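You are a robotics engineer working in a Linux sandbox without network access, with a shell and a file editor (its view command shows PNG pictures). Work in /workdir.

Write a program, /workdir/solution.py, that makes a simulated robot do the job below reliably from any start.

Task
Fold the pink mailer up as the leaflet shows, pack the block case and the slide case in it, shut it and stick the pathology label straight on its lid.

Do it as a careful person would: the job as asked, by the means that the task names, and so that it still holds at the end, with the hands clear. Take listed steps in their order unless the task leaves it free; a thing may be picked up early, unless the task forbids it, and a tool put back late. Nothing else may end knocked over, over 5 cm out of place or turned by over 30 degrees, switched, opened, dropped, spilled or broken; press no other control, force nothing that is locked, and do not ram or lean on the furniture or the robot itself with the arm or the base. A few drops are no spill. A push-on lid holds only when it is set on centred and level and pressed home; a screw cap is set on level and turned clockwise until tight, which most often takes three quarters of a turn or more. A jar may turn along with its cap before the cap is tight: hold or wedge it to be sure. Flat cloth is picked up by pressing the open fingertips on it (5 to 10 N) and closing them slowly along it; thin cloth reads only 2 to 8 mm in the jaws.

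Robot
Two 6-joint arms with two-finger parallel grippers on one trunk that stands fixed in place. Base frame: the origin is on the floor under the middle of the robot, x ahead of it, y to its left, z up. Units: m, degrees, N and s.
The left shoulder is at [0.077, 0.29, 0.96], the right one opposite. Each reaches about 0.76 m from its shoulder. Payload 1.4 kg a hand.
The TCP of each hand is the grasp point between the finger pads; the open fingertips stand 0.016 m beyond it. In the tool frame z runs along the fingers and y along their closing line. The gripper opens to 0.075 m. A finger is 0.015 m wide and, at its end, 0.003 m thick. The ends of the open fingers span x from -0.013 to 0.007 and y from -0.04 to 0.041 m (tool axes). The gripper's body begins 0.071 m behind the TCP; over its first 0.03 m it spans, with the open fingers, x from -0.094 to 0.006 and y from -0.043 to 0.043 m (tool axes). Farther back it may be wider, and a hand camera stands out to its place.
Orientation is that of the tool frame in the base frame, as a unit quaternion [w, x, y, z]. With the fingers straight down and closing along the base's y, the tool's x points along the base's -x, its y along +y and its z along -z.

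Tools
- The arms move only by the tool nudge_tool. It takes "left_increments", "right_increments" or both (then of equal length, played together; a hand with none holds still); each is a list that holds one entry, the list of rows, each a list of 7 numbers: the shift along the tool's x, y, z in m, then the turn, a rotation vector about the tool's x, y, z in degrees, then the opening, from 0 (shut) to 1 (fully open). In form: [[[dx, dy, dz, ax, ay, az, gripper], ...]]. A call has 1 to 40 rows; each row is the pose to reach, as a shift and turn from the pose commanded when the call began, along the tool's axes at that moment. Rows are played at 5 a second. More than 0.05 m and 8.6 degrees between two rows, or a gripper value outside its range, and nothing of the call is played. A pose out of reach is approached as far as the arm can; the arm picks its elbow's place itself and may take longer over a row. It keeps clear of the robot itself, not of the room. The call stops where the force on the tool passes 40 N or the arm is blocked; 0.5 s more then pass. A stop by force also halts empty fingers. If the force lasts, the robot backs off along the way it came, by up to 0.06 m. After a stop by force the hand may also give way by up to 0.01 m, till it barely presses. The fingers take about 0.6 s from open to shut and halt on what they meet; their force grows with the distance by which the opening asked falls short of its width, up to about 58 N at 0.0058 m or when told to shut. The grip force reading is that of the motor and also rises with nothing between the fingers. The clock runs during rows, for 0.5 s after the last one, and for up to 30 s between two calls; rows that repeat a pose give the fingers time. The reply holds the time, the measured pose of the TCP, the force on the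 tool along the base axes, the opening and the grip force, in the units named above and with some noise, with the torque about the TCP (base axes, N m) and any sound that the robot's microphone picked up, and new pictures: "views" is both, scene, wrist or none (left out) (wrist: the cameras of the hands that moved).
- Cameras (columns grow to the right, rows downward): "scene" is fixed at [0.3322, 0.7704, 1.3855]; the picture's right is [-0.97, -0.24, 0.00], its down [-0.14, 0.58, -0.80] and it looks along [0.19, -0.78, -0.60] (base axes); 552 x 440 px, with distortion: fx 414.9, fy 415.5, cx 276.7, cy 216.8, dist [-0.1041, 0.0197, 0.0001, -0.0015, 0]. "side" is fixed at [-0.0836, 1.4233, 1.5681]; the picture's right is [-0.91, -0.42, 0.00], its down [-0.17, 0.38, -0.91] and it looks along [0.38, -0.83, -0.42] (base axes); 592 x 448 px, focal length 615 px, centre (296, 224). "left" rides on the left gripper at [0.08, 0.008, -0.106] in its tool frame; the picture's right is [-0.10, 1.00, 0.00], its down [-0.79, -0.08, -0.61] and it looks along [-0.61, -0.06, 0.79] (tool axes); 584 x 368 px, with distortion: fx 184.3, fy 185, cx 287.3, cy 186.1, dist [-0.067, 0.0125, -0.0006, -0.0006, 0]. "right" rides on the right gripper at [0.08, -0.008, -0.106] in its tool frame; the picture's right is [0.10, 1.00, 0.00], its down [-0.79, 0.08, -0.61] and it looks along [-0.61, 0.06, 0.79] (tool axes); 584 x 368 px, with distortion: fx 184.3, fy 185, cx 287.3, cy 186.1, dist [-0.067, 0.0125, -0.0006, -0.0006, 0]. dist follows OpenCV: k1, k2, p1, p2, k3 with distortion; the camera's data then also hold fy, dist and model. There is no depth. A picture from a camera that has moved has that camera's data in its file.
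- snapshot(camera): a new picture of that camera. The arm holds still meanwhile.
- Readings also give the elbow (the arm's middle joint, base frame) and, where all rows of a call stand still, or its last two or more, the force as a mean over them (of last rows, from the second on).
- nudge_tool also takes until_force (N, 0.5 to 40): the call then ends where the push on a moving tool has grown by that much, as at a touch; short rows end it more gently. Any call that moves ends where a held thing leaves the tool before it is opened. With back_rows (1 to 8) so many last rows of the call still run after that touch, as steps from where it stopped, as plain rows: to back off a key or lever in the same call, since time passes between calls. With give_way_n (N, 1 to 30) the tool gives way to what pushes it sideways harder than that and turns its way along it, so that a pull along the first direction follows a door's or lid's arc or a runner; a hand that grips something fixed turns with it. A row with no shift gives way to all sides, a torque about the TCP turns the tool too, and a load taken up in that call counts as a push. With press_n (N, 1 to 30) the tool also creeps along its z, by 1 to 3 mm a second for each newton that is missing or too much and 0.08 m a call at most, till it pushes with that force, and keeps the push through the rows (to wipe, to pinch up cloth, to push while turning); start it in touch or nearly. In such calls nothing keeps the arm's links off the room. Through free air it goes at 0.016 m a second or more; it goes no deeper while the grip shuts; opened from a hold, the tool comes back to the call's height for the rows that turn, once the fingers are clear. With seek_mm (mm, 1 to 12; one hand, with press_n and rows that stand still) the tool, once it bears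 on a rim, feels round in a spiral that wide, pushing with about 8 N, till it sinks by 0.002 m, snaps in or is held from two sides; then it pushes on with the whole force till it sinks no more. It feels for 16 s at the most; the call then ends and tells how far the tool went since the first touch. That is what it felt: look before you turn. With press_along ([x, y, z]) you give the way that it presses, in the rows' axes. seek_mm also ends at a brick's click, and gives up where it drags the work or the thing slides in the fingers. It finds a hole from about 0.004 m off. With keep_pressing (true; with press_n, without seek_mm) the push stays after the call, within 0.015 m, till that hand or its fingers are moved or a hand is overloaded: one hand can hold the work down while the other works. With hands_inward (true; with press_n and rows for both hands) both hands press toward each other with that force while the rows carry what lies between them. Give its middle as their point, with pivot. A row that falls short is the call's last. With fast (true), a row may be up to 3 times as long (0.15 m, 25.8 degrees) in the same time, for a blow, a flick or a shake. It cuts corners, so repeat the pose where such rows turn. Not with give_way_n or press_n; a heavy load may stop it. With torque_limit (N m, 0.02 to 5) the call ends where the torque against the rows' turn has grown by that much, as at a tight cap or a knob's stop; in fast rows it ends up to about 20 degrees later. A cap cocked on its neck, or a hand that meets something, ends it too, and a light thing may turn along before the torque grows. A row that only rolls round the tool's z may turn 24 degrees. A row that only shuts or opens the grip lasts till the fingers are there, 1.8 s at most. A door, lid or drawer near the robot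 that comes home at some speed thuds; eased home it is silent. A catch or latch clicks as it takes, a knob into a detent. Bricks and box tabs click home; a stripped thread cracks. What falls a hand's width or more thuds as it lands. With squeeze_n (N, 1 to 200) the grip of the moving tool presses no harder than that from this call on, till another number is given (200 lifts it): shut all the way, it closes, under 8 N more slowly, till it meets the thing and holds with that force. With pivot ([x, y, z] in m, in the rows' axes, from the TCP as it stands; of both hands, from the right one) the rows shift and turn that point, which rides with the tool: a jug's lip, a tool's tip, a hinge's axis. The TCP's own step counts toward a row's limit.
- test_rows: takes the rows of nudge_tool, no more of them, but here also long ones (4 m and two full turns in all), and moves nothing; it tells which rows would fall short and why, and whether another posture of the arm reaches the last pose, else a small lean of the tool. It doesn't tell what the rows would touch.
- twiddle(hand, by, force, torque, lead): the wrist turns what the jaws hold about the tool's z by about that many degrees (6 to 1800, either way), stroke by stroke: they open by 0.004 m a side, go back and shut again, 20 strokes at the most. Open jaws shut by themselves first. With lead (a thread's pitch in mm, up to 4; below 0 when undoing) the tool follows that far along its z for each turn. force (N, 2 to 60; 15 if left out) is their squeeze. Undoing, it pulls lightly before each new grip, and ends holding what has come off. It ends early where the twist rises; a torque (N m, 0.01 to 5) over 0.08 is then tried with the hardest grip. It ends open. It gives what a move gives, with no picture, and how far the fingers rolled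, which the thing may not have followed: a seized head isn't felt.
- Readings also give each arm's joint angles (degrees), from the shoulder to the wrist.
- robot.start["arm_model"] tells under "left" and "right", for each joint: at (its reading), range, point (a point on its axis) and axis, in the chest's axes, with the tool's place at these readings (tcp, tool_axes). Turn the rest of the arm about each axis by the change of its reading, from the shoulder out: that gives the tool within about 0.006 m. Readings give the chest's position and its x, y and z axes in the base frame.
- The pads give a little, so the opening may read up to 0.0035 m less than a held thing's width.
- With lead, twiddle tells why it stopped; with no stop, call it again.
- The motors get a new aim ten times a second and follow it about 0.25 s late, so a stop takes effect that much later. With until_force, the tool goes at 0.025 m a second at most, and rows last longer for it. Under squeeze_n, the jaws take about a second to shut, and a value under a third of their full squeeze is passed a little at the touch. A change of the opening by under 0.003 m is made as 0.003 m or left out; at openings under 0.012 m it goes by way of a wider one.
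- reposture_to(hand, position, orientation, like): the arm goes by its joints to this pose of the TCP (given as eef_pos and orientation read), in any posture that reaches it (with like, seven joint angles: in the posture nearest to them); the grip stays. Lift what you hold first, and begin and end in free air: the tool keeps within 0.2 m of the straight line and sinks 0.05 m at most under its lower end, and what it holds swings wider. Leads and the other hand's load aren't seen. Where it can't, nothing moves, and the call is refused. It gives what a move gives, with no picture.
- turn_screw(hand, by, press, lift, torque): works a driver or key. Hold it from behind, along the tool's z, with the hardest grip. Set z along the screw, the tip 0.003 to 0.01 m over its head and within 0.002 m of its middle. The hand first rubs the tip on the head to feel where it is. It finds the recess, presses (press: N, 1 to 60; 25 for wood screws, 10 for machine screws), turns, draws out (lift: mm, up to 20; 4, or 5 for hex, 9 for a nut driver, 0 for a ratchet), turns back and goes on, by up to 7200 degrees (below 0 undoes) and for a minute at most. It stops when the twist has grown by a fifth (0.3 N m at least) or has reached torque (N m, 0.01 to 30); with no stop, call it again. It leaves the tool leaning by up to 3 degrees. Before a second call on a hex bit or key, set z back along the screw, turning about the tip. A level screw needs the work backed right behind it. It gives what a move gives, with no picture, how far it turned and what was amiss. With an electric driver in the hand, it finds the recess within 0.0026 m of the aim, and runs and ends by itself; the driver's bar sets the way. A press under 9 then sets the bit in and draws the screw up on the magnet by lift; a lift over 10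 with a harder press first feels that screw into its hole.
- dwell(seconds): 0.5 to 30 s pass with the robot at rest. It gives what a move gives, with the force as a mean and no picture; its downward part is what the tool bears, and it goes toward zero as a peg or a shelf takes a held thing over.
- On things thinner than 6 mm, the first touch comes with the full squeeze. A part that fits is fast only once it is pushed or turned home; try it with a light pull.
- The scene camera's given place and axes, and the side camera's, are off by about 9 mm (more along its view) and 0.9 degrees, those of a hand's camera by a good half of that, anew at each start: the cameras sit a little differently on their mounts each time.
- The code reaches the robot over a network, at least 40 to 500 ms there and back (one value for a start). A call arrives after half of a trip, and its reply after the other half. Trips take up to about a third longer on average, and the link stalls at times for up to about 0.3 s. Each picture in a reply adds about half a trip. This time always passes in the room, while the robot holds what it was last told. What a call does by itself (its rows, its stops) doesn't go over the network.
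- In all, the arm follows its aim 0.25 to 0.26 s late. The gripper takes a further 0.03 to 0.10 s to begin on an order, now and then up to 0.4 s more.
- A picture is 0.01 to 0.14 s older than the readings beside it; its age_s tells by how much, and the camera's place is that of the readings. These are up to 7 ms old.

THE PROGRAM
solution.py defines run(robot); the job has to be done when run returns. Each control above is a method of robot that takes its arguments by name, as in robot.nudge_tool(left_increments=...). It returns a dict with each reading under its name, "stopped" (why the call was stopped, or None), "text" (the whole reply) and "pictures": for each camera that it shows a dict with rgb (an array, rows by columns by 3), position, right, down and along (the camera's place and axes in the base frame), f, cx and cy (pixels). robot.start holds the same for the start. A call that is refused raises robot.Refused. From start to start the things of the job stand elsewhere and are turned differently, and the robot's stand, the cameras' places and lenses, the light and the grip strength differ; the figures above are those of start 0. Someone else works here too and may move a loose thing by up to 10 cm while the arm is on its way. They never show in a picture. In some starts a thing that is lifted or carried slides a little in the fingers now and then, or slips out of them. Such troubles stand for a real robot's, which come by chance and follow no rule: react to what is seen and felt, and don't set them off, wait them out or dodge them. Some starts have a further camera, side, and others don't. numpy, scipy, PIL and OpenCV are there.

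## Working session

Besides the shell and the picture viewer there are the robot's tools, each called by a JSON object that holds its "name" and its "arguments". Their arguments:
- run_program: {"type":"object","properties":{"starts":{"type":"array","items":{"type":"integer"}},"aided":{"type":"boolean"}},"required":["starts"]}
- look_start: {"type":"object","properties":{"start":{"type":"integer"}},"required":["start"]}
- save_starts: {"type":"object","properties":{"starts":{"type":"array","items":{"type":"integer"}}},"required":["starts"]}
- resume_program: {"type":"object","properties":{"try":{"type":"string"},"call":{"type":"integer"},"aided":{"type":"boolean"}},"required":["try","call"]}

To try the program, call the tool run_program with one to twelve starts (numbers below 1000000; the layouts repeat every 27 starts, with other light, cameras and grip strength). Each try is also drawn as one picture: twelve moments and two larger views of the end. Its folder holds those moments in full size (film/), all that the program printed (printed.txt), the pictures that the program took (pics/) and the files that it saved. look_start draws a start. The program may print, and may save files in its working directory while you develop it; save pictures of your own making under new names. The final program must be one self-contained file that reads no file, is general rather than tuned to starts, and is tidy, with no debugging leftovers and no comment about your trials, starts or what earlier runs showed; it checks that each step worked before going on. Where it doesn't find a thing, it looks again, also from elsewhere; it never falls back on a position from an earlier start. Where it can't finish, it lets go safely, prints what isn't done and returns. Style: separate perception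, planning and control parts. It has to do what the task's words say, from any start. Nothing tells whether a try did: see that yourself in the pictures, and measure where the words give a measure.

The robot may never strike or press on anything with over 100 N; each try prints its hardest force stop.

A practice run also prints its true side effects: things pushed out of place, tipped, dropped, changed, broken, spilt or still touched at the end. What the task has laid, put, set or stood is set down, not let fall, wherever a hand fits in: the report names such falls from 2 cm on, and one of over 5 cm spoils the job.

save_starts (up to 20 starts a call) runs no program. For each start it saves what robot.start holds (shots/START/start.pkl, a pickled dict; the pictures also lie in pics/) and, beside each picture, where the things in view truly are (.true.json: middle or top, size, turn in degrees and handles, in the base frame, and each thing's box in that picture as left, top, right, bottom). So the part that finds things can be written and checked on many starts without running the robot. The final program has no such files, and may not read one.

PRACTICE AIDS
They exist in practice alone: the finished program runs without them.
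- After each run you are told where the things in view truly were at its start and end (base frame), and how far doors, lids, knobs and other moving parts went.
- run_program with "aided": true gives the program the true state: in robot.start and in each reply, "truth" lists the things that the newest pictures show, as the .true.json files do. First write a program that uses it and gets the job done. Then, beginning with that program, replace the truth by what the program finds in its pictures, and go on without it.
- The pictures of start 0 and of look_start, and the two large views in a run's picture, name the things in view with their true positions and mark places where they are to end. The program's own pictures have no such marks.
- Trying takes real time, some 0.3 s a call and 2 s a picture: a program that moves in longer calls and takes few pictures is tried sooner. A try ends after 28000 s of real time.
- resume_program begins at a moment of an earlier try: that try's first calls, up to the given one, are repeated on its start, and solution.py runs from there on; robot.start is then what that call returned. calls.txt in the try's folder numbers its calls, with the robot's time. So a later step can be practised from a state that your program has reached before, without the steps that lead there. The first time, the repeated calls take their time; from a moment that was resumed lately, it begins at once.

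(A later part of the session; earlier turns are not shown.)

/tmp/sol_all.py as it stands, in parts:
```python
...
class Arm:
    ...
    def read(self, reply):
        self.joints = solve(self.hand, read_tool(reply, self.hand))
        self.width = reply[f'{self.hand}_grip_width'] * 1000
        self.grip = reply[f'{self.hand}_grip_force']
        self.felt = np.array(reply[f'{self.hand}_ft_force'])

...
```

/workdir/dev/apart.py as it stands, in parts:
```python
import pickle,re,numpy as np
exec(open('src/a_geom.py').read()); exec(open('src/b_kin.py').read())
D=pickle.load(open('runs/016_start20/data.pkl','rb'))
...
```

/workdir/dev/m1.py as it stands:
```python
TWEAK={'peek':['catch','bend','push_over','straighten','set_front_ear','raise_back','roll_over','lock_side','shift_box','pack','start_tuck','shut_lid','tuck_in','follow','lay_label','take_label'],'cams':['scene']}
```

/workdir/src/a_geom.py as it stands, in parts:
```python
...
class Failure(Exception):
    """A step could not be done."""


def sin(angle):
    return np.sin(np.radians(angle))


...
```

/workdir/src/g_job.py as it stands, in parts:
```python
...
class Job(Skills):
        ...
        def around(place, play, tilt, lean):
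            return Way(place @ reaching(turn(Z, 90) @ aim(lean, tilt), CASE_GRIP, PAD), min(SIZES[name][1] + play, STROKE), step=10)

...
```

```bash
cd /workdir && cat src/g_job.py
```

```text
# ----------------------------------------------------------------------------------------------
# The job
# ----------------------------------------------------------------------------------------------


class Job(Skills):
    def __init__(self, robot):
        super().__init__(robot)
        self.done = set()
        self.tries = Counter()

    def is_placed(self, shift, swing):
        place, target = place_of(self.mailer), working_place(self.table, self.mailer)
        room, best = working_room(self.table, self.mailer, [place, target])
        return np.linalg.norm((place - target)[:2]) < shift and abs(wrap(place[2] - SQUARE)) < swing and room >= min(0, best - 6)

    def slide(self, force=4.0):
        """Drag the blank toward its working place under the shut fingers of both hands."""
        for hand, arm in self.arms.items():
            if arm.force.any():
                self.let_up(hand)
        start = self.mailer.place
        stop = next_stop(self.table, self.mailer, working_place(self.table, self.mailer))
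        end, rows = self.planner.stroke(self.table, self.mailer, stop)
        self.make_way('left', rows[0]['left'])
        for hand, tool in rows[0].items():
            self.travel(hand, shifted(tool, 25 * Z), 0.0)
        if not self.glance() or max(apart(start, self.mailer.place)) > 12:
            return self.look('left')
        self.arms.move(**{hand: [Way(tool, step=7), Way(force=-force * Z, rows=2)] for hand, tool in rows[0].items()})
        for hand in HANDS:
            self.eyes.note_touch(hand)
        self.arms.move(**{hand: [Way(after[hand], force=force * (0.6 * unit((after[hand] - before[hand])[:3, 3]) - Z), rows=1)
                                 for before, after in zip(rows, rows[1:])] for hand in HANDS})
        self.arms.move(**{hand: [Way(arm.tool, force=-force * Z, rows=1), Way(force=NO_FORCE, rows=2),
                                 Way(shifted(arm.tool, 45 * Z))] for hand, arm in self.arms.items()})
        self.mailer = Mailer(end, self.mailer.angles)
        if not self.glance():
            self.look('left')

    def start_ear(self, hand, wall):
        """Bend a flat ear up from the table, far enough for a finger to get behind it later."""
        sign, name, (flip, angle) = SIDES[hand], f'{hand} {wall} ear', (1, 56) if wall == 'back' else (-1, 44)
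        swings = [Swing(self.mailer, name, (128.3 * sign, 76 * flip), aim(back, -sign * tilt), LIFT_GAP, (-25 * sign, 40 * flip))
                  for back, tilt in LIFT_LEANS]
        swing = self.hold_floor(OTHER[hand], 28, {swing: swing.catching(6, angle) for swing in swings})
        self.rise(hand, self.catch(hand, swing, 6, angle), 22)
        self.look(hand, {name: 18})

    def start_front(self, hand='left'):
        """Get a finger under the front wall where its bent ear leaves a gap, and bend the wall up."""
        sign = SIDES[hand]
        swing = Swing(self.mailer, 'front', (103 * sign, -111.5), aim(15, 0, 90 * sign), 70.0, (60 * sign, 22))
        self.hold_floor(OTHER[hand], 28, {swing: swing.catching(6, 62, f'{hand} front ear')})
        self.rise(hand, self.catch(hand, swing, 5.5, 62), 30)
        self.look(hand, {'front': 25})

    def push_front(self, angle, seconds, hand='left'):
        sign = SIDES[hand]
        swings = [Swing(self.mailer, 'front', (60 * sign, -114.5), aim(back, -10 * sign, 90 * sign)) for back in (15, 5)]
        self.push_over(hand, swings, partial(self.hold_floor, OTHER[hand], 28), 15, angle, seconds)

    def front_ear_scene(self, hand, wall, angle, lean, spin, gap=0.0, slant=0):
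        sign, name = SIDES[hand], f'{hand} front ear'
        mailer = self.mailer.folded({'front': wall, name: angle})
        way = self.pinch_way(mailer, name, ((109 + slant / 3) * sign, slant / 5 - 99),
                             aim(lean, 0, sign * (spin - 90)) @ turn(Y, -slant))
        return Scene(way._replace(gap=gap), mailer, (name, 'front'))

    def straighten_ear(self, hand):
        """Pinch a bent front ear and bend it back, or it would jam on the side wall's blank."""
        wall, ear = self.mailer.angles['front'], self.mailer.angles[f'{hand} front ear']
        scene = partial(self.front_ear_scene, hand)
        lean, flip = self.hold_floor(OTHER[hand], 28, {
            (lean, flip): [scene(wall, ear, lean, ear + flip, 36), scene(88, -26, 2, flip - 26)]
            for lean, flip in product(np.clip(90 - wall, 0, (30, 22)), (180, 0))})
        around = scene(wall, ear, lean, ear + flip, 36).way
        self.travel(hand, backed_off(around.tool, 35), around.gap, then=[
            around, scene(90 - lean, ear, lean, ear + flip, 10).way._replace(rows=4), Way(gap=0.0, rows=1), Way(rows=1)])
        bent = scene(88, -26, 2, flip - 26).way
        self.arms.move(**{hand: [scene(88, ear / 2, 2, ear / 2 + flip).way._replace(force=self.turned(3 * Y)),
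                                 bent._replace(force=self.turned(2 * Y))]})
        self.rise(hand, [Way(shifted(bent.tool, self.turned(-15 * Y)), 45.0, NO_FORCE, rows=3)], 40)
        self.look(hand, {'front': max(wall, 48), f'{hand} front ear': -3})

    def set_front_ear(self, hand):
        """Pinch an ear of the standing front wall and turn it in, far enough for it to stay square."""
        start = self.mailer.angles[f'{hand} front ear']

        def scene(slant, angle, spin=None, gap=0.0):
            return self.front_ear_scene(hand, 86 - slant / 3, angle, 4 + slant / 3, spin or angle, gap, slant)

        slant, spin = self.hold_floor(OTHER[hand], 16, {
            (slant, spin): [scene(slant, 162), scene(slant, start, spin, 36), scene(slant, 90), scene(slant, 130)]
            for slant, spin in product((0, 10, 20), np.maximum(start, (30, 45)))}, enough=8)
        around = scene(slant, start, spin, 38).way
        self.travel(hand, backed_off(around.tool, 35), around.gap, then=[
            around, *(scene(slant, start + share * (spin - start), spin, 17 * (1 - share)).way._replace(rows=2)
                      for share in (0, 0.5, 1)), Way(rows=1)])
        self.arms.move(**{hand: [scene(slant, angle).way for angle in np.linspace(spin, 162, 10)[1:]]})
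        self.arms.wait(5)
        ways = [scene(slant, angle).way for angle in np.linspace(162, 92, 6)[1:]]
        self.rise(hand, [*ways, Way(gap=22.0, rows=1), Way(rows=1)], 35)
        self.look(hand, {f'{hand} front ear': 94})

    def set_back_ear(self, hand):
        """Fold an ear of the lying back wall over, far enough for it to stay square."""
        sign = SIDES[hand]
        swings = [Swing(self.mailer, f'{hand} back ear', (128.3 * sign, 80), aim(back, -sign * inward, sign * spin))
                  for back, inward, spin in ((15, 15, 0), (15, 25, 0), (30, 25, 45), (35, 30, 90))]
        self.push_over(hand, swings, partial(self.hold_floor, OTHER[hand], 20), 13, 166, 3)

    def raise_back(self, hand='left'):
        """Pinch a back ear and turn the back wall up by it, as far as the wrist allows.

        Returns whether the wall stands; the hand then keeps hold of it."""
        sign, name = SIDES[hand], f'{hand} back ear'
        start, ear = self.mailer.angles['back'], self.mailer.angles[name]

        def scene(wall, lean, gap=0.0):
            swung = np.interp(wall, (start, start + 30), (ear, 76)) if start > 15 else ear
            mailer = self.mailer.folded({'back': wall, name: swung})
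            rotation = turn(X, wall) @ aim(lean - start, sign * (swung - 90))
            force = -np.interp(wall, (0, 50, 85), (3, 7, 11)) * Z
            way = self.pinch_way(mailer, name, (113 * sign, 91), rotation, NO_FORCE if gap else force)
            return Scene(way._replace(gap=gap), mailer, (name,))

        if not self.arms[OTHER[hand]].force.any() or start < 15:
            works = {None: [scene(86, start - 30)]}
            if self.mailer.angles[f'{OTHER[hand]} outer'] > 14:
                self.hold_wall(OTHER[hand], works)
            else:
                self.hold_down(OTHER[hand], [(-102 * sign, 10)], 24, works, (15, 25))
        lean, end = self.planner.choose(
            [(lean, min(86, start + 64 - lean)) for lean in (-14, -8, -3, 2, 8, 14, 20)],
            lambda lean, end: self.planner.trial(hand, (scene(start, lean, 30), scene(end, lean))), enough=11)
        around, arm = scene(start, lean, 30).way, self.arms[hand]
        if arm.gap == 30:
            self.arms.move(**{hand: [around]})
        else:
            self.travel(hand, shifted(around.tool, self.turned((0, -30, 35))), around.gap, then=[around])
        self.arms.settle(hand)
        self.arms.move(**{hand: [Way(gap=0.0, rows=1), Way(rows=1)]})
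        self.arms.move(**{hand: [scene(wall, lean).way for wall in np.linspace(start, end, 9)]})
        if end < 86:
            self.arms.wait(3)
            self.arms.move(**{hand: [*(scene(wall, lean).way for wall in np.linspace(end, rest_angle(end), 4)),
                                     Way(force=NO_FORCE, rows=1), Way(gap=30.0, rows=1), Way(rows=1)]})
        self.mailer = scene(end if end >= 86 else rest_angle(end), lean).mailer
        return end >= 86

    def start_side(self, hand):
        """Bend a side wall up from the table while the other hand holds the box."""
        sign, holder = SIDES[hand], apply(inverse(self.mailer.place) @ self.arms[OTHER[hand]].goal, TIP)
        swings = [(Swing(self.mailer, f'{hand} outer', (215 * sign, -10), aim(back, -sign * tilt), LIFT_GAP, holder[:2]),)
                  for back, tilt in LIFT_LEANS]
        swing, = self.planner.choose(swings, lambda swing: self.planner.trial(hand, swing.catching(5, 54, f'{hand} inner')))
        self.rise(hand, self.catch(hand, swing, 4.5, 54))
        self.look(hand, {swing.name: 18, f'{hand} top': 3})

    def roll_over(self, hand):
        """Raise a side wall and roll its inner half down over the ears, between the two fingers.

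        Returns whether it went all the way."""
        sign, arm = SIDES[hand], self.arms[hand]
        outer, top, inner = (f'{hand} {part}' for part in ('outer', 'top', 'inner'))
        start, bent = min(self.mailer.angles[outer], 90), min(self.mailer.angles[top] + self.mailer.angles[inner], 140)

        def scene(wall, over, lean, load=1.0):
            mailer = self.mailer.folded({outer: wall, top: over / 2, inner: over / 2})
            frames, early, straddling = mailer.frames(), wall + over < 75, over > 64
            tilt = np.interp(over, (45, 65, 85, 105, 125), (15, 25, 20, 10, 0))
            gap = np.interp(over, (65, 85, 105, 125, 145, 162, 178), (64, 60, 53, 43, 31, 20, 10))
            gap = gap if straddling else np.interp(wall + over, (45, 125), (10, 62))
            rotation = aim(lean * np.interp(wall, (30, 80), (0.3, 1)), -sign * (tilt + 0.8 * (90 - wall) * straddling))
            point = apply(frames[inner], (sign * (215 if early else 198), -6, -1.25))
            tool = reaching(self.turned(rotation), point, np.array([7, sign * (gap / 2 + 1.25), -1 if early else 16]))
            push = frames[outer][:3, 2] * (wall - start) / 50 if straddling and wall < 90 else frames[inner][:3, 2]
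            force = load * crease_moment(top) / (48 if straddling or wall >= 90 else 115) * push
            return Scene(Way(tool, gap, force, 8), mailer, (outer, top, inner, f'{hand} front ear', f'{hand} back ear'))

        path = [(start, bent)] + [(wall, max(bent, over)) for wall, over in ((32, 16), (45, 22), (62, 28), (78, 36), (90, 45))
                                  if wall > min(start + 5, 89)]
        rolling = [(90, over) for over in (65, 85, 105, 125, 145, 162, 178) if over > bent]

        def behind(lean, back):
            way, mailer, touched = scene(start, bent, lean)
            tool = backed_off(shifted(way.tool, self.turned((sign * (6 if 64 < bent < 140 else 13), 0, 0))), back)
            return Scene(Way(tool, way.gap, NO_FORCE, 10), mailer, touched)

        lean, = self.planner.choose([(30,), (26,), (36,), (20,), (42,)], lambda lean: self.planner.trial(
            hand, [*(scene(*point, lean) for point in (path + rolling)[::-1]), behind(lean, 35)]), enough=8)
        self.travel(hand, *behind(lean, 35).way[:2], then=[behind(lean, 0).way, scene(start, bent, lean, 0.3).way])
        for part in (path[1:], rolling[:-4], rolling[-4:-2], rolling[-2:]):
            self.arms.move(**{hand: [Way(), *(scene(*point, lean).way for point in part)]})
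            if arm.tool[2, 3] - arm.goal[2, 3] > 20:
                return False
        return True

    def lock_side(self, hand, clicks):
        """Squeeze a rolled wall lightly near its foot and slide the pads down it, until its tab clicks into the slot."""
        arm, floor = self.arms[hand], self.mailer.place[2, 3]
        top = shifted(arm.tool, (floor + 24 - apply(arm.tool, TIP)[2]) * Z)
        down, squeeze = unit(top[:3, 2] - Z), 12
        for _ in range(4):
            if self.arms.clicks > clicks or arm.width < 4:
                break
            self.arms.move(**{hand: [Way(arm.tool, force=NO_FORCE, rows=2), Way(gap=16.0, rows=1), Way(top, step=8)]})
            self.arms.jaws(hand, 0.0, 3, squeeze_n=squeeze)
            grip = arm.grip
            for depth in (3, 8, 13, 19) if grip < 28 else ():
                if self.arms.clicks > clicks or apply(arm.tool, TIP)[2] < floor + 8 or np.linalg.norm(arm.felt) > 33:
                    break
                self.arms.move(**{hand: [Way(shifted(top, depth * down), force=min(1.3 * grip, 30) * down, rows=3)]})
            squeeze = float(np.clip(squeeze + 0.6 * (21 - grip), 8, 22))
        self.arms.move(options={'squeeze_n': 200}, **{hand: [Way(arm.tool, 0.0, -16 * Z, rows=3)]})

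    def press_side(self, hand):
        """Press on the top of a rolled wall whose tab has entered the slot without locking."""
        sign = SIDES[hand]
        creases = {f'{hand} outer': 90, f'{hand} top': 80, f'{hand} inner': 100}
        self.mailer = self.mailer.folded(creases)
        tools = [(self.mailer.place @ reaching(aim(back, -sign * inward, spin), (80.5 * sign, -5, RIM)),)
                 for back, inward, spin in product((10, 20), (10, 20), (90 * sign, 0))]
        tool, = self.planner.choose(tools, lambda tool: self.planner.trial(hand, [Scene(Way(tool, 0.0, -16 * Z), self.mailer, (*creases,))]))
        self.travel(hand, shifted(tool, 20 * Z), 0.0, then=[Way(tool, step=6), Way(force=-16 * Z, rows=5), Way(rows=2)])
        self.let_up(hand)

    def close_side(self, hand):
        """Make a side wall while the other hand holds the box.

        Without a click, the wall counts as locked only if it stays shut by itself again and again."""
        creases, clicks, stayed = [f'{hand} {part}' for part in ('outer', 'top', 'inner')], self.arms.clicks, 0
        for _ in range(10):
            if self.mailer.point(creases[2], 215 * SIDES[hand], 0)[2] - self.mailer.place[2, 3] < 18 and self.mailer.angles[creases[0]] < 45:
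                self.start_side(hand)
                continue
            stayed = stayed + 1 if sum(self.mailer.angles[name] for name in creases) > 255 else 0
< truncated lines 239-378 >
...ARD), PAD)
            return Scene(Way(frame @ tool, gap, self.turned(3.3 * strain * Y), 8), mailer, ('tuck',))

        slant, end = self.hold_wall(OTHER[hand], {
            (slant, end): [scene(end, slant, end), scene(start, slant, end, gap=30)]
            for end, slant in product((88, 80, 72), (12, 22))})
        around = scene(start, slant, end, gap=30).way
        self.travel(hand, backed_off(around.tool, 45), around.gap, then=[around])
        self.arms.settle(hand)
        self.arms.move(**{hand: [Way(gap=0.0, rows=1), Way(rows=1)]})
        self.arms.move(**{hand: [scene(angle, slant, end).way for angle in np.linspace(start, end, 8)[1:]]})
        self.arms.wait(3)
        rest = rest_angle(end) + 4
        ways = [scene(angle, slant, end, rest).way for angle in np.linspace(end, rest, 4)[1:]]
        self.arms.move(hold=0, **{hand: [*ways, Way(gap=24.0, rows=1), Way(rows=1), Way(backed_off(ways[-1].tool, 45))]})
        self.look(hand, {'tuck': rest})

    def set_wing(self, hand):
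        sign = SIDES[hand]
        if self.arms[hand].force.any():
            self.let_go(hand, 26, 45 * Z)
        swings = [Swing(self.mailer, f'{hand} wing', (126.5 * sign, 168), turn(Z, sign * heading) @ aim(pitch, 0, spin * sign), sway=8)
                  for heading, pitch, spin in product((50, 40), (60, 50, 70), (90, 0))]
        self.push_over(hand, swings, partial(self.hold_wall, OTHER[hand]), 23, 164, 4)

    def lid_scene(self, rotation, lid, tuck, distance, gap, force):
        """One fingertip on the tuck flap, so far from its crease, or else the other one on the lid."""
        mailer = self.mailer.folded({'lid': lid, 'tuck': tuck})
        point = mailer.point('tuck' if distance > 0 else 'lid', 0, 214 + distance, 0)
        tool = reaching(self.turned(rotation), point, np.array([7, -np.sign(distance * rotation[1, 1]) * gap / 2, 19]))
        return Scene(Way(tool, gap, self.turned(force), 7), mailer, ('tuck', 'lid', 'front'))

    def tuck_in(self, hand, rotation, fork=42.0):
        """Fold the tuck flap against the wings with the front fingertip, push the open jaws over the
        wedge that flap and lid then make, and lead the flap in behind the front wall."""
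        arm, start, rest = self.arms[hand], self.mailer.angles['lid'], self.mailer.angles['tuck']

        def folding(lid, tuck, distance, load):
            force = turn(X, lid + min(tuck / 2 - 45, 6)) @ (0, 0, -load)
            return self.lid_scene(rotation, lid, tuck, distance, np.interp(tuck, (85, 105), (66, 48)), force).way

        def leading(lid):
            pitch = max(lid - 40, 0)
            depth = fork * cos(lid - pitch) / sin(115) - 2.5
            return self.lid_scene(turn(X, pitch) @ rotation, lid, 115, depth, fork, turn(X, lid) @ (0, -2, -7)).way

        if start > 38:
            raise Failure('the lid is too far down for the tuck flap to pass the front wall')
        first, wedged = folding(start, rest, 43, 0), max(start, 0) + 16
        seen = self.approach(hand, shifted(first.tool, self.turned((0, 8, 22))), first.gap)
        behind = (seen.point('tuck', 0, 260) - self.mailer.point('tuck', 0, 260)) @ self.turned(Y)
        self.mailer = Mailer(shifted(self.mailer.place, self.turned(np.clip(behind, -8, 8) * Y)), self.mailer.angles)
        path = [folding(start, rest, 43, 0)] + [
            folding(wedged - lid, max(rest + 4, tuck), distance, load) for lid, tuck, distance, load in (
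                (12, 52, 45, 1), (8, 60, 47, 2.5), (5, 70, 48, 4), (5, 81, 48, 4.2), (4, 92, 47, 4.2), (3, 104, 45, 4.7), (2, 115, 44, 4.7))]
        for ways, lid, tuck in ((path[:6], wedged - 6, 90), ([*path[6:], leading(wedged), leading(wedged + 6)], wedged + 6, 115)):
            self.follow(hand, ways)
            self.look(OTHER[hand], {'lid': lid, 'tuck': tuck})
            if self.mailer.angles['tuck'] < tuck - 20:
                raise Failure('the tuck flap has slipped from the finger')
        self.follow(hand, [leading(lid) for lid in np.linspace(wedged + 13, 68, 6)], Z)
        drift = (apply(arm.tool, TIP) - apply(arm.goal, TIP)) * (1, 1, 0)
        self.mailer = Mailer(shifted(self.mailer.place, drift), self.mailer.angles)

    def shut_lid(self, hand):
        """Tuck the flap in and press the lid home with the rear fingertip."""
        sign, arm, start = SIDES[hand], self.arms[hand], self.mailer.angles['lid']

        def pressing(rotation, lid, pitch, gap, force):
            return self.lid_scene(turn(X, pitch) @ rotation, lid, 95, -38, gap, -force * Z)

        self.withdraw()
        rotation, = self.planner.choose([(aim(0, -sign * inward, 90 * sign),) for inward in (25, 35, 15, 45)], lambda rotation: (
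            self.planner.trial(hand, [self.lid_scene(rotation, start, 25, 60, 66, NO_FORCE), pressing(rotation, 68, 28, 42, 7)])))
        presses = [(75, 5, 66, 4), (83, 8, 68, 5), (90, 10, 68, 8), (90, 10, 68, 15)]
        if start > 59 and self.mailer.angles['tuck'] > 80:
            first = pressing(rotation, start, 5, 66, 0).way
            self.travel(hand, shifted(first.tool, 25 * Z), first.gap, then=[first])
        else:
            self.tuck_in(hand, rotation)
            presses = [(69, 16, 43, 4), (71, 4, 50, 4), *presses]
        for point in presses:
            self.arms.move(**{hand: [pressing(rotation, *point).way]})
            if apply(arm.tool, TIP)[2] < self.mailer.place[2, 3] + RIM - 18:
                raise Failure('the finger has slipped off the lid')
        self.arms.wait(8)
        self.let_up(hand)
        self.rise(hand, [], 40)
        self.look(hand, {'lid': 91, 'tuck': 89})

    def take_label(self, hand='right'):
        """Pinch the label's overhanging end and peel it off the feeder."""
        hold = reaching(aim(60, 0, 90), (0, 13 - SIZES['label'][1] / 2, 0))
        label = self.hover('label', lambda place: place @ shifted(backed_off(hold, 45), 20 * Z), 30.0)
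        self.planner.obstacles.pop('label', None)
        around = label @ shifted(hold, (0, -2, -4))
        self.arms.move(**{hand: [Way(backed_off(around, 35), step=10), Way(around, step=8)]})
        self.arms.settle(hand)
        self.arms.move(**{hand: [Way(label @ hold, rows=2)]})
        self.arms.jaws(hand, 0.0, 3)
        self.arms.move(**{hand: [Way(label @ shifted(hold, (0, -back, up)), step=6)
                                 for back, up in ((2, 12), (12, 30), (35, 55), (50, 80))]})
        if fit_thing(self.eyes.take(hand), 'label', label).support < CLEARLY + 0.1:
            self.done.add('label taken')

    def on_lid(self, rotation, y, z=0, with_point=TIP):
        """The pose that brings a point of the tool over the middle line of the label's place."""
        return self.mailer.place @ reaching(rotation, np.r_[PLACES['label'], RIM] + (0, y, z), with_point)

    def presser(self, hand, beside):
        """A way to hold the fingers that press on the label."""
        def trial(rotation):
            yield self.planner.room(Stance(self.arms[hand], self.on_lid(rotation, 12), 0.0, -6 * Z), self.mailer, beside, ('lid',))

        return self.planner.choose([(aim(back, inward, -spin),) for back, inward, spin in
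                                    product((0, -12, 12), (35, 45, 25), (0, 45, 90))], trial)[0]

    def lay_label(self, hand='right'):
        """Set the label's far end on the lid, roll the rest down, and let go while the other hand presses it."""
        other, pitch, free, half = OTHER[hand], 55, 74, SIZES['label'][1] / 2
        droop = 90 - pitch + 6

        def held(slope, gap=0.0):
            reach, rotation = free * np.interp(slope, (0, droop), (0.985, 1)), aim(pitch, 0, 90)
            return self.on_lid(rotation, half - reach * cos(slope), reach * sin(slope), TIP - np.sign(rotation[2, 1]) * gap / 2 * Y)

        self.travel(hand, shifted(held(droop), 55 * Z), 0.0)
        if not self.glance():
            self.look(other)
        self.arms.move(**{hand: [Way(shifted(held(droop), 55 * Z), step=8), Way(shifted(held(droop), 22 * Z), step=8)]})
        self.arms.settle(hand)
        hanging = shifted(self.on_lid(turn(X, -droop), half, 0, half * Y), self.arms[hand].tool[:3, 3] - held(droop)[:3, 3])
        seen = self.find_label(other, hanging, 8)
        wanted, found = (flat_pose(*apply(place, half * Y)[:2], yaw_of(place), 0) for place in (hanging, seen))
        correction = wanted @ inverse(found)
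        rotation = self.presser(other, Stance(self.arms[hand], held(3)))
        self.arms.move(**{hand: [Way(shifted(correction @ held(droop), 10 * Z), step=6)]})
        self.arms.settle(hand)
        self.done.add('label laid')
        self.arms.move(**{hand: [Way(correction @ held(slope), step=4) for slope in (droop, droop - 8, 25, 18, 12, 7, 3)]})
        self.travel(other, self.on_lid(rotation, 22, 25), 0.0, then=[Way(self.on_lid(rotation, 22), step=7), Way(force=-6 * Z, rows=2)])
        self.arms.move(**{hand: [Way(correction @ held(3, 12), 12.0, rows=3)] + [
            Way(shifted(correction @ held(3, 12), self.turned(shift)), step=step)
            for shift, step in (((0, -20, 0), 4), ((0, -40, 20), 6), ((90, -40, 40), 20))]})
        self.let_up(other)

    def press_label(self, hand='left'):
        """Dab the label down from end to end, and see how it lies."""
        self.park(OTHER[hand])
        rotation = self.presser(hand, None)
        self.approach(hand, self.on_lid(rotation, 34, 30), 0.0)
        for y in (34, 17, 0, -17, -34):
            self.arms.move(**{hand: [Way(self.on_lid(rotation, y, 16)), Way(self.on_lid(rotation, y), step=6), Way(force=-6 * Z, rows=2),
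                                     Way(rows=2), Way(force=NO_FORCE, rows=1), Way(self.on_lid(rotation, y, 22))]})
        self.look(hand)
        wanted = self.on_lid(np.eye(3), 0, 0, np.zeros(3))
        offset, slant = apart(self.find_label(hand, wanted, 1), wanted)
        self.done.add('label pressed')
        if offset > 15 or slant > 7:
            print(f'The label lies {offset:.0f} mm and {slant:.0f} degrees off its place.')

    def find_label(self, hand, place, tilt):
        """The label's pose near an expected one."""
        for _ in self.visit(hand, [viewpoint(facing(hand, *view), place[:3, 3], 240) for view in
                                   ((0, 30, 90), (-10, 40, 90), (0, 45, 45), (10, 20, 90))]):
            seen = fit_thing(self.eyes.take(hand), 'label', place, tilt)
            if seen.support > CLEARLY:
                return seen.place
        raise Failure('the label is not where it should be')

    def steps(self):
        """The steps that are still needed, in order: what each does, how, and the creases that it moves."""
        angles, done = self.mailer.angles, self.done
        if 'right side' not in done:
            if angles['back'] < 10 and not self.is_placed(*((16, 5) if angles['left front ear'] < 9 > angles['front'] else (24, 7))):
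                yield 'sliding the blank into place', self.slide, []
            if len(self.eyes.series) < 2:
                yield 'studying the blank', self.study, []
            for name in SIZES:
                if name not in self.things:
                    yield f'finding the {name}', partial(self.spot, name), []
            if angles['front'] < 70:
                if angles['front'] < 16:
                    if angles['left front ear'] < 9:
                        yield 'bending a front ear up', partial(self.start_ear, 'left', 'front'), ['left front ear']
                    yield 'bending the front wall up', self.start_front, ['front']
                for hand in HANDS:
                    if angles[f'{hand} front ear'] > 6:
                        if angles['front'] < 36:
                            yield 'raising the front wall', partial(self.push_front, 92, 1), ['front']
                        yield f'straightening the {hand} front ear', partial(self.straighten_ear, hand), ['front', f'{hand} front ear']
                yield 'folding the front wall', partial(self.push_front, 150, 6), ['front']
            for hand in HANDS:
                front, back = f'{hand} front ear', f'{hand} back ear'
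                if angles[front] < 78:
                    yield f'folding the {front}', partial(self.set_front_ear, hand), [front]
                if angles[back] < 10:
                    yield f'bending the {back} up', partial(self.start_ear, hand, 'back'), [back]
                if angles[back] < 72:
                    yield f'folding the {back}', partial(self.set_back_ear, hand), [back]
            yield 'making the back and right walls', self.close_right, ['back', 'right outer', 'right top', 'right inner']
        if 'left side' not in done:
            yield 'making the left wall', self.close_left, ['left outer', 'left top', 'left inner']
        if angles['lid'] < 40 and not self.is_placed(35, 10):
            yield 'sliding the box into place', self.shift_box, []
        for name in CASES:
            if name not in done:
                yield f'packing the {name}', partial(self.pack, name), []
        if angles['lid'] < 84:
            if angles['tuck'] < 30:
                yield 'folding the tuck flap', self.start_tuck, ['tuck']
            for hand in SIDES:
                if angles[f'{hand} wing'] < 84:
                    yield f'folding the {hand} wing', partial(self.set_wing, hand), [f'{hand} wing']
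            yield 'shutting the lid', partial(self.shut_lid, HANDS[self.tries['shutting the lid'] % 2]), ['lid', 'tuck']
        for result, name, action in (('label taken', 'peeling the label off', self.take_label),
                                     ('label laid', 'laying the label on the lid', self.lay_label),
                                     ('label pressed', 'pressing the label down', self.press_label)):
            if result not in done:
                yield name, action, []

    def attempt(self, action, creases):
        """Do a step; if it goes wrong, let go and see how things stand."""
        try:
            for hand, arm in self.arms.items():
                if arm.adrift and not arm.force.any():
                    self.park(hand)
            action()
            self.planner.caution = 0
        except Failure:
            self.planner.caution += 7
            self.withdraw()
            self.look('left', {name: self.mailer.angles[name] for name in creases})

    def work(self):
        self.survey()
        while step := next(self.steps(), None):
            name, action, creases = step
            self.tries[name] += 1
            if self.tries[name] > (14 if action == self.slide else 6):
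                raise Failure(f'{name} did not work')
            self.attempt(action, creases)


def run(robot):
    job = Job(robot)
    try:
        job.work()
    except (Failure, robot.Refused) as failure:
        left = [name for name, _, _ in job.steps()] if job.table else ['everything']
        print(f'Stopped: {failure}. Not done: {", ".join(left)}.')
    job.withdraw()
```

```bash
cd /workdir && python3 - <<'E'
p='src/a_geom.py'; s=open(p).read()
if 'class NoRoom' not in s:
    s=s.replace('''    """A step could not be done."""
''','''    """A step could not be done."""


class NoRoom(Failure):
    """No way of doing a step keeps clear of the things around."""
''',1)
    open(p,'w').write(s)
E
./mk dev/m1.py; cat dev/all.sh; (time dev/all.sh 3 16 19 26) 2>&1 | tail -20
```

```text
#!/bin/bash
# fake-run layouts; prints one line each
cp /workdir/solution.py /tmp/sol_all.py
printf "%s\n" "$@" | OMP_NUM_THREADS=1 OPENBLAS_NUM_THREADS=1 SOL=/tmp/sol_all.py xargs -P2 -I{} sh -c 'timeout 400 python3 /workdir/dev/fake.py {} > /tmp/fake_{}.out 2>&1'
for s in "$@"; do f=/tmp/fake/$s/log.txt
 echo "$s: slides $(grep -c '== sliding' $f) at $(grep -A40 '== raising the front' $f | grep -m1 SEE | grep -o '\[[^]]*\]' | head -1) then $(grep SEE $f | tail -1| grep -o '\[[^]]*\]' | head -1) $(tail -1 $f | cut -c8-22) $(head -c 90 /tmp/fake_$s.out) $(grep FAILURE $f | sort | uniq -c | sort -rn | head -3 | cut -c6-90 | tr '\n' ';') $(grep -c '!! arms' $f)!"
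done
3: slides 1 at  then [413.0 185.0 -90.0] call 29 93s Non File "solution.py", line 1645, in hold_floor
    return self.hold_down(hand, [(x * SIDES[h  0!
16: slides 1 at  then [493.0 200.0 -90.0] call 28 89s Non File "solution.py", line 1645, in hold_floor
    return self.hold_down(hand, [(x * SIDES[h  0!
19: slides 1 at  then [413.0 125.0 -90.0] call 30 97s Non File "solution.py", line 1645, in hold_floor
    return self.hold_down(hand, [(x * SIDES[h  0!
26: slides 1 at  then [513.0 140.0 -90.0] call 28 89s Non File "solution.py", line 1645, in hold_floor
    return self.hold_down(hand, [(x * SIDES[h  0!

real	0m5.750s
user	0m10.868s
sys	0m0.400s
```

```bash
cd /workdir && sed -n 236,382p src/g_job.py
```

```text
                self.start_side(hand)
                continue
            stayed = stayed + 1 if sum(self.mailer.angles[name] for name in creases) > 255 else 0
            if stayed % 2:
                self.press_side(hand)
            elif self.roll_over(hand):
                self.lock_side(hand, clicks)
            if self.arms.clicks > clicks or stayed == 4:
                break
            self.let_go(hand, STROKE)
            self.look(hand, dict(zip(creases, (50, 50, 20))))
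        else:
            raise Failure(f'the {hand} side wall does not lock')
        self.done.add(f'{hand} side')
        self.mailer = self.mailer.folded({**dict(zip(creases, (90, 86, 94))), 'front': 89, 'back': 88,
                                          f'{hand} front ear': 90, f'{hand} back ear': 90})

    def close_right(self):
        """Hold the back wall up with the left hand while the right side is rolled over its ear."""
        if not any(self.raise_back() for _ in range(3)):
            raise Failure('the back wall does not come up')
        self.let_go('right', self.arms['right'].gap + 26 * (self.mailer.angles['right outer'] > 14))
        self.look('right', {'back': 86})
        if self.mailer.angles['back'] < 75:
            raise Failure('the back wall has slipped')
        self.close_side('right')
        self.let_go('left', 18, self.turned((-10, -25, 50)))
        self.look('left')

    def close_left(self):
        if not self.arms['right'].force.any():
            self.hold_wall('right', {None: []})
        self.close_side('left')
        for hand in HANDS:
            self.let_go(hand, 24, -80 * self.arms[hand].goal[:3, 2])
        self.look('left', {'left outer': 90, 'right outer': 90})

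    def shift_box(self, hand='left'):
        """Slide the box by its front wall to where both hands reach all around it."""
        arm, target = self.arms[hand], flat_pose(*working_place(self.table, self.mailer), self.mailer.place[2, 3])
        self.hold_wall(hand, {None: []})
        end = target @ inverse(self.mailer.place) @ arm.goal
        self.make_way(hand, end)
        self.arms.move(**{hand: [Way(force=-1 * Z, rows=2), Way(end, step=12)]})
        self.mailer = Mailer(target, self.mailer.angles)
        self.let_go(hand, 26, 45 * Z)
        self.look(hand)

    def home(self, name):
        return self.mailer.place @ pose(turn(Z, -90), (*PLACES[name], CARD))

    def plan_grip(self, hand, name, case):
        """The hand's way round a case, and the case's pose once the jaws have squared it."""
        def squared(skew, flip):
            return foot @ pose(turn(Z, flip)) @ reaching(turn(Z, skew), CASE_GRIP, CASE_GRIP)

        def around(place, play, tilt, lean):
            return Way(place @ reaching(turn(Z, 90) @ aim(lean, tilt), CASE_GRIP, PAD), min(SIZES[name][1] + play, STROKE), step=10)

        def ways(skew, flip, *leans):
            return around(squared(skew, flip), 20 + abs(skew) / 2, *leans), around(self.home(name), 12, *leans)

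        def trial(*option):
            for way, height in product(ways(*option), (0, 50)):
                yield self.planner.room(Stance(self.arms[hand], shifted(way.tool, height * Z), way.gap), self.mailer, None, ())

        foot = base_of(name, case)
        self.planner.obstacles.pop(name, None)
        option = self.planner.choose(product((0, -15, 15, -30, 30), (0, 180), (0, 10), (30, 38, 24)), trial, enough=5)
        return ways(*option)[0], squared(*option[:2]) @ inverse(foot) @ case

    def draw_near(self, hand, name):
        """Hook the shut fingers behind a case that cannot be taken where it lies, and pull it toward the arm."""
        foot = base_of(name, self.things[name])
        outward = unit((foot[:3, 3] - shoulder(hand)) * (1, 1, 0))
        rim = 0.5 / max(abs(outward @ foot[:3, :2]) / SIZES[name][:2])
        heading, behind = np.column_stack([np.cross(outward, Z), outward, Z]), foot[:3, 3] + (rim + 15) * outward + 10 * Z
        self.planner.obstacles.pop(name, None)
        tool, = self.planner.choose([(reaching(heading @ aim(lean, 0, 90), behind),) for lean in (40, 50, 58)], lambda tool: (
            self.planner.trial(hand, [Scene(Way(shifted(tool, shift), 0.0, NO_FORCE), self.mailer, ()) for shift in (22 * Z, -80 * outward)])))
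        self.travel(hand, shifted(tool, 25 * Z - 50 * outward), 0.0, then=[Way(shifted(tool, 22 * Z), step=10), Way(tool, step=8)])
        self.rise(hand, [Way(force=-2 * Z, rows=1), Way(shifted(tool, -80 * outward), step=8), Way(rows=1)], 60)
        self.spot(name)

    def pack(self, name, hand='right'):
        """Take a case by its long sides and set it down on the box's floor."""
        arm = self.arms[hand]
        self.park(OTHER[hand])
        if name not in self.things and self.is_packed(hand, name):
            return self.done.add(name)
        try:
            case = self.hover(name, lambda place: shifted(self.plan_grip(hand, name, place)[0].tool, 45 * Z), STROKE)
        except NoRoom:
            return self.draw_near(hand, name)
        around, case = self.plan_grip(hand, name, case)
        self.arms.move(**{hand: [around._replace(tool=shifted(around.tool, 36 * Z)), Way(rows=1), around]})
        self.arms.settle(hand)
        self.arms.jaws(hand, 0.0, 3, squeeze_n=25)
        width, held = arm.width, inverse(arm.tool) @ case
        del self.things[name]
        try:
            self.check_hold(hand, name)
            self.arms.move(hold=0, **{hand: [Way(shifted(arm.tool, 50 * Z), step=14)]})
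            self.check_hold(hand, name)
            target = self.home(name) @ inverse(base_of(name, case)) @ case @ inverse(held)
            self.travel(hand, shifted(target, self.turned((0, -25, 90))), 0.0, load=apply(held, block_cloud(SIZES[name])))
            self.glance()
            self.check_hold(hand, name)
            seen = fit_thing(self.eyes.take(hand), name, arm.tool @ held)
            target = self.home(name) @ inverse(base_of(name, seen.place if seen.support > CLEARLY else arm.tool @ held)) @ arm.tool
            self.arms.move(**{hand: [Way(shifted(target, 70 * Z), step=12), Way(shifted(target, 10 * Z), step=12)]})
            self.check_hold(hand, name)
            self.arms.move(**{hand: [Way(target, step=5), Way(force=-2 * Z, rows=2)]})
        except Failure:
            if arm.width > 12:
                self.travel(hand, shifted(case @ inverse(held), 30 * Z), 0.0, then=[Way(case @ inverse(held), step=6)])
            raise
        finally:
            self.arms.jaws(hand, width + 12, 3, squeeze_n=200)
            self.arms.move(hold=0, **{hand: [Way(force=NO_FORCE, rows=1), Way(shifted(arm.goal, self.turned((0, -12, 85))), step=14)]})
        if self.is_packed(hand, name):
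            self.done.add(name)

    def check_hold(self, hand, name):
        if self.arms[hand].width < 12:
            raise Failure(f'the {name} is not in the hand')

    def is_packed(self, hand, name):
        floor = self.mailer.point('floor', *PLACES[name], CARD)
        views = [viewpoint(facing(hand, *view), floor, 290) for view in TOP_VIEWS]
        return any(lies_in(*self.eyes.take(hand), name, self.mailer) for _ in self.visit(hand, views))

    def start_tuck(self, hand='right'):
        """Pinch the tuck flap from the side and fold it, though not so far that it loses its spring."""
        sign, start = SIDES[hand], self.mailer.angles['tuck']

        def scene(angle, slant, end, rest=start, gap=0.0):
            strain = np.clip((angle - rest) / (end - rest), 0, 1)
            mailer = self.mailer.folded({'tuck': angle, 'lid': self.mailer.angles['lid'] - 9 * strain})
            frame = mailer.frames()['tuck']
            along = -sign * cos(slant) * X - sin(slant) * Y
            edge = sign * sin(slant) * X - cos(slant) * Y
            tool = reaching(np.column_stack([edge, np.cross(along, edge), along]), (54 * sign, 240, HALF_CARD), PAD)
            return Scene(Way(frame @ tool, gap, self.turned(3.3 * strain * Y), 8), mailer, ('tuck',))

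        slant, end = self.hold_wall(OTHER[hand], {
            (slant, end): [scene(end, slant, end), scene(start, slant, end, gap=30)]
```

```bash
cd /workdir && cat src/f_skills.py
```

```text
# ----------------------------------------------------------------------------------------------
# Skills
# ----------------------------------------------------------------------------------------------

# Ways to hold a camera, each as (back, inward, spin), and for the survey with the fingertips' place.
SURVEY_VIEWS = (((0, 0, 0), (300, -130, 990)), ((15, 35, -55), (420, -70, 930)), ((10, 10, 90), (480, -250, 950)))
STUDY_VIEWS = (((0, 30, 0), (-30, -60, 70)), ((0, 10, 90), (0, -90, 70)), ((45, 10, 30), (-40, -40, 90)),
               ((15, 15, -60), (30, -110, 80)), ((10, 40, 60), (-30, -120, 100)))
LOW_VIEWS = ((15, 25, 20), (25, 35, 45), (5, 15, 0), (15, 45, 0), (30, 10, -20), (35, 45, 20))
SIDE_VIEWS = ((40, 35, 0), (30, 50, 30), (45, 15, 0), (55, 45, 0))
TOP_VIEWS = ((5, 10, 90), (12, 20, 70), (15, 0, 0), (20, 30, 45))


class Skills:
    """What the hands and cameras can do, and what is known of the things."""

    def __init__(self, robot):
        self.arms = Arms(robot)
        self.eyes = Eyes(self.arms)
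        self.planner = Planner(self.arms)
        self.mailer = Mailer(flat_pose(450, 100, SQUARE, TABLE))
        self.table = None
        self.things = {}

    def turned(self, rotation):
        return self.mailer.place[:3, :3] @ rotation

    def travel(self, hand, goal, gap, then=(), load=NO_LOAD):
        self.arms.move(**{hand: self.planner.route(hand, goal, gap, self.mailer, load) + [*then]})

    def park(self, hand):
        self.travel(hand, PARK[hand], self.arms[hand].gap)
        if self.arms[hand].adrift:
            self.arms.realign(hand)

    def make_way(self, hand, tool):
        """Park the other hand if it is idle and in the way of a pose."""
        other = self.planner.stance(OTHER[hand])
        if not other.force.any() and min(Stance(self.arms[hand], shifted(tool, rise * Z)).room_beside(other) for rise in (0, 40)) < 20:
            self.park(OTHER[hand])

    def let_up(self, hand):
        self.arms.move(hold=0, **{hand: [Way(force=NO_FORCE, rows=2), Way(shifted(self.arms[hand].goal, 25 * Z))]})

    def let_go(self, hand, gap, away=None):
        """Ease off, open the jaws and leave, along the fingers unless told otherwise."""
        goal = self.arms[hand].goal
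        ends = (backed_off(goal, 45) if away is None else shifted(goal, away), shifted(goal, 30 * Z))
        end = next((end for end in ends if joint_room(hand, end) > -3), goal)
        self.arms.move(hold=0, **{hand: [Way(force=NO_FORCE, rows=2), Way(gap=gap, rows=1), Way(rows=1), Way(end, step=14)]})

    def rise(self, hand, ways, height=30):
        """Play some ways and leave upward."""
        last = [self.arms[hand].goal, *(way.tool for way in ways if way.tool is not None)][-1]
        self.arms.move(hold=0, **{hand: [*ways, Way(shifted(last, height * Z), force=NO_FORCE)]})

    def withdraw(self):
        """Let go of whatever is touched and bring both hands to rest."""
        for hand, arm in self.arms.items():
            if arm.force.any() or self.mailer.distance(apply(arm.tool, hand_cloud(arm.width))) < 15:
                with suppress(Failure):
                    self.let_go(hand, max(arm.gap, 20))
        for hand in (*HANDS, HANDS[0]):
            with suppress(Failure):
                self.park(hand)

    def visit(self, hand, tools):
        """Bring a hand to each of some poses that it can get to."""
        for tool in tools:
            with suppress(Failure):
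                if joint_room(hand, tool) > 3:
                    self.make_way(hand, tool)
                    if self.planner.room(Stance(self.arms[hand], tool, self.arms[hand].gap), self.mailer) > 8:
                        self.travel(hand, tool, self.arms[hand].gap)
                        yield

    def pictures_from(self, views, origin):
        pictures = []
        for hand, sign in SIDES.items():
            tools = [reaching(facing(hand, *view), origin + np.multiply(tip, (1, sign, 1))) for view, tip in views]
            for _ in self.visit(hand, tools):
                pictures += self.eyes.take(hand)
            self.park(hand)
        return pictures

    def survey(self):
        """Find the blank, the free room on the table and the other things."""
        self.withdraw()
        for origin in ((0, 40, 0), (-30, 90, -30), (30, -20, 30)):
            pictures = self.pictures_from(SURVEY_VIEWS, np.array(origin))
            blank = self.eyes.calibrate(pictures, find_mailer(pictures, self.mailer, 280, 180))
            if blank:
                self.mailer, self.survey_pictures = blank, pictures
                return self.map_table()
        raise Failure('the mailer was not found')

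    def map_table(self):
        self.table = Table(self.survey_pictures)
        for name in SIZES:
            self.note(name, find_thing(self.survey_pictures, name, self.mailer.place[2, 3] + HEIGHTS[name]))
        if 'label' in self.things:
            self.table.take_up(self.things['label'] @ pose(position=BOARD_FROM_LABEL), np.divide(BOARD_SIZE, 2))

    def study(self):
        """Look at the blank closely from many sides, to learn where the fingertips truly are."""
        pictures = self.pictures_from(STUDY_VIEWS, self.mailer.place[:3, 3])
        blank = self.eyes.calibrate(pictures, self.mailer)
        if not blank:
            raise Failure('the pictures of the blank disagree')
        self.mailer = blank
        self.map_table()

    def note(self, name, place):
        if place is not None:
            self.things[name] = place
            self.planner.avoid(name, place)

    def glance(self, unsure=()):
        """See the mailer from where the hands are. Returns whether that worked."""
        seen = track_mailer(self.eyes.take(), self.mailer, unsure)
        self.mailer = seen or self.mailer
        return seen is not None

    def look(self, hand, expected=()):
        """See where the mailer stands and whether some creases are folded as expected."""
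        self.mailer = self.mailer.folded(dict(expected))
        middle = np.mean([self.mailer.point(name, *PANELS[name].outline.mean(0)) for name in ('floor', *expected)], 0)
        views, distance = (SIDE_VIEWS, 310) if self.mailer.angles['back'] > 40 else (LOW_VIEWS, 240)
        for looker in [hand] if self.arms[OTHER[hand]].force.any() else [hand, OTHER[hand]]:
            tools = [viewpoint(facing(looker, *view), middle, distance) for view in views]
            tools += [viewpoint(facing(looker, *view), middle + 30 * Z, 290) for view in LOW_VIEWS + TOP_VIEWS]
            for _ in islice(self.visit(looker, tools), 3):
                if self.glance(list(expected)):
                    return
        raise Failure('the mailer is not to be seen')

    def spot(self, name, hand='right'):
        """Look for a case or the label: from where the hand is, where it was, and then all about."""
        z = self.mailer.place[2, 3] + HEIGHTS[name]
        targets = [place[:3, 3] for key, place in self.things.items() if key == name]
        targets += [np.array([x, y, z]) for x, y in ((500, -200), (630, -230), (450, -50), (450, -340))]
        tools = [viewpoint(facing(hand, *view), target, 250) for view in ((20, 0, 0), (10, 10, 90)) for target in targets]
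        for _ in chain([None], self.visit(hand, tools)):
            place = find_thing(self.eyes.take(hand), name, z)
            if place is not None:
                self.note(name, place)
                return place
        raise Failure(f'the {name} was not found')

    def hover(self, name, above, gap, hand='right'):
        """Go to the pose that above gives for a thing's place, until the thing is seen to stay where it was."""
        place = self.things[name] if name in self.things else self.spot(name)
        for _ in range(3):
            self.travel(hand, above(place), gap)
            place = self.spot(name)
            if apart(above(place), self.arms[hand].tool)[0] < 14:
                return place
        raise Failure(f'the {name} does not stay in place')

    def fit_beside(self, hand, holders, touching, works, enough=14):
        """An option of the other hand's work, and a stance for this hand, that leave each other room.

        works gives the scenes of that work for each of its options."""
        stances = {option: [Stance(self.arms[OTHER[hand]], *scene.way[:3]) for scene in scenes]
                   for option, scenes in works.items()}

        def trial(option, holder):
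            yield self.planner.room(holder, self.mailer, Stance(self.arms[OTHER[hand]], PARK[OTHER[hand]]), touching)
            for worker, (_, mailer, touched) in zip(stances[option], works[option]):
                yield self.planner.room(worker, mailer, holder, touched)
                yield self.planner.room(holder, mailer, worker, touching)

        option, holder = self.planner.choose(product(works, holders), trial, enough)
        self.make_way(hand, holder.tool)
        return option, holder

    def approach(self, hand, tool, gap):
        """Bring a hand close to the mailer that nothing holds, and see that it still stands where it did.

        Returns the mailer as it stands to this hand."""
        self.travel(hand, tool, gap)
        pictures = self.eyes.take()
        seen = track_mailer(pictures, self.mailer, ()) or self.mailer
        doubt = (12 if self.mailer.angles['back'] > 70 else 7) + min(self.planner.caution, 7)
        if max(apart(seen.place, self.mailer.place)) > doubt:
            self.mailer = seen
            raise Failure('the mailer has moved')
        own, = (picture for picture in pictures if picture.hand == hand)
        return Mailer(own.eye(np.zeros(6)) @ inverse(own.eye()) @ seen.place, seen.angles)

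    def hold_down(self, hand, spots, force, works, backs=(0, 15, -15), enough=14):
        """Press the mailer on the table with shut fingers. Returns an option of works that leaves room."""
        sign, arm = SIDES[hand], self.arms[hand]
        holders = [Stance(self.arms[hand], reaching(self.turned(aim(back, -sign * inward, sign * spin)),
                                         apply(self.mailer.place, (*spot, CARD))), 0.0, -force * Z)
                   for spot, back, inward, spin in product(spots, backs, (30, 42, 18, 52), (0, 45, 90))]
        holders.sort(key=lambda holder: max(apart(arm.goal, holder.tool)) >= 8)
        option, holder = self.fit_beside(hand, holders, FLAT_HELD, works, enough)
        if arm.force.any():
            if max(apart(arm.goal, holder.tool)) < 8:
                self.arms.move(**{hand: [Way(force=holder.force, rows=2)]})
                return option
            self.let_up(hand)
        self.approach(hand, shifted(holder.tool, 18 * Z), 0.0)
        self.arms.move(**{hand: [Way(holder.tool, step=7), Way(force=holder.force, rows=3)]})
        return option

    def hold_floor(self, hand, force, works, enough=14):
        return self.hold_down(hand, [(x * SIDES[hand], 24) for x in (25, 50)], force, works, enough=enough)

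    def hold_wall(self, hand, works):
        """Hold the box by its front wall. Returns an option of works that leaves room."""
        sign, arm = SIDES[hand], self.arms[hand]
        holders = [self.planner.stance(hand)] if arm.force.any() else [
            Stance(self.arms[hand], self.pinch_way(self.mailer, 'front', (x * sign, -104), aim(0, -sign * inward, spin * sign)).tool,
                   0.0, -14 * Z) for x, inward, spin in product((42, 52), (30, 42, 18), (90, -90))]
        option, holder = self.fit_beside(hand, holders, ('front',), works)
        if not arm.force.any():
            self.approach(hand, shifted(holder.tool, 40 * Z), 26.0)
            self.arms.move(**{hand: [Way(holder.tool, step=10)]})
            self.arms.settle(hand)
            self.arms.move(**{hand: [Way(gap=0.0, rows=1), Way(rows=1), Way(force=holder.force, rows=2)]})
        return option

    def catch(self, hand, swing, push, angle):
        """Take a flat flap's edge on a finger's pad, from the table, and bend the flap up."""
        arm, length, line = self.arms[hand], swing.length, swing.outward + swing.skew
        self.travel(hand, swing.tool(length + 6, 18), swing.gap, then=[
            Way(swing.tool(length + 6, 5), step=8), Way(swing.tool(length + 6, 0), force=-3 * Z, rows=3)])
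        swing.foot = swing.foot + swing.tip(arm.tool)[1] * Z
        force = -3 * Z - (push + 1) * line
        self.arms.move(**{hand: [Way(swing.tool(length, 0), force=-3 * Z - 2 * line, rows=3), Way(force=force, rows=3)]})
        for _ in range(2):
            if swing.tip(arm.tool)[0] > length + 1:
                force = force + 1.5 * Z - line
                self.arms.move(**{hand: [Way(force=force, rows=3)]})
        for _ in range(2):
            if swing.tip(arm.tool)[1] > 1.3:
                force = force - 2.5 * Z
                self.arms.move(**{hand: [Way(force=force + push * line, rows=2), Way(force=force, rows=2)]})
        self.arms.move(hold=0, **{hand: [swing.way(a, inward=push, load=load)._replace(rows=3) for a, load in ((1, 0.3), (6, 1))]})
        self.follow(hand, [swing.way(a, inward=push, step=step) for a, step in ((14, 4), (22, 4), ((22 + angle) / 2, 6), (angle, 7))], Z)
        rest = rest_angle(angle)
        return [swing.way((angle + rest) / 2, inward=push / 2, load=0.5), swing.way(rest, load=0),
                Way(swing.tool(length + 6, length * sin(rest) + 2), step=9)]

    def pinch_way(self, mailer, name, spot, rotation, force=NO_FORCE, step=8):
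        return Way(reaching(self.turned(rotation), mailer.point(name, *spot), PAD), 0.0, force, step)

    def bend(self, hand, swing, depth, angle, end, stride=22):
        """Follow a fold's arc, pushing the harder the more the finger lags. Returns the angle reached."""
        arm, load = self.arms[hand], 1.0
        for _ in range(int((end - angle) / stride) + 3):
            target = min(angle + stride, end)
            self.arms.move(hold=0, **{hand: [swing.rolling(a, depth, load=load) for a in ((angle + target) / 2, target)]})
            lag = wrap(swing.bearing(arm.goal) - swing.bearing(arm.tool))
            angle, load = target - lag, np.clip(load + 0.02 * lag, 0.7, 2.6)
            if angle > end - 4:
                break
        return angle

    def push_over(self, hand, swings, hold, depth, angle, seconds):
        """Fold a raised flap to an angle, hold it there for a while, and see how far it springs back."""
        name, rest = swings[0].name, rest_angle(angle)
        start = self.mailer.angles[name]
        swing = hold(works={swing: [swing.scene(swing.rolling(a, depth), a) for a in (angle, (angle + start) / 2, start)]
                            for swing in swings})
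        behind = shifted(swing.rolling(start, depth).tool, 12 * swing.outward)
        self.travel(hand, backed_off(behind, depth + 15), 0.0, then=[
            Way(behind, step=10), swing.rolling(start, depth, load=0), swing.rolling(start + 15, depth, load=0.6)])
        self.bend(hand, swing, depth, start + 15, angle)
        self.arms.wait(seconds)
        back = [swing.rolling(a, depth, step=10, load=load)
                for a, load in zip(np.linspace(angle, rest - 6, 4)[1:], (0.6, 0.2, 0))]
        self.arms.move(**{hand: back + [Way(backed_off(back[-1].tool, 35), force=NO_FORCE)]})
        self.look(hand, {name: rest + 8})

    def follow(self, hand, ways, axes=(1, 1, 1)):
        """Play a path way by way, and after each make up for the force that was misjudged along some axes."""
        arm, extra = self.arms[hand], NO_FORCE
        for way in ways:
            self.arms.move(hold=0, **{hand: [way._replace(force=way.force + extra)]})
            extra = np.clip(extra + 0.5 * TIP_STIFFNESS * (apply(arm.goal, TIP) - apply(arm.tool, TIP)) * axes, -4, 4)
```

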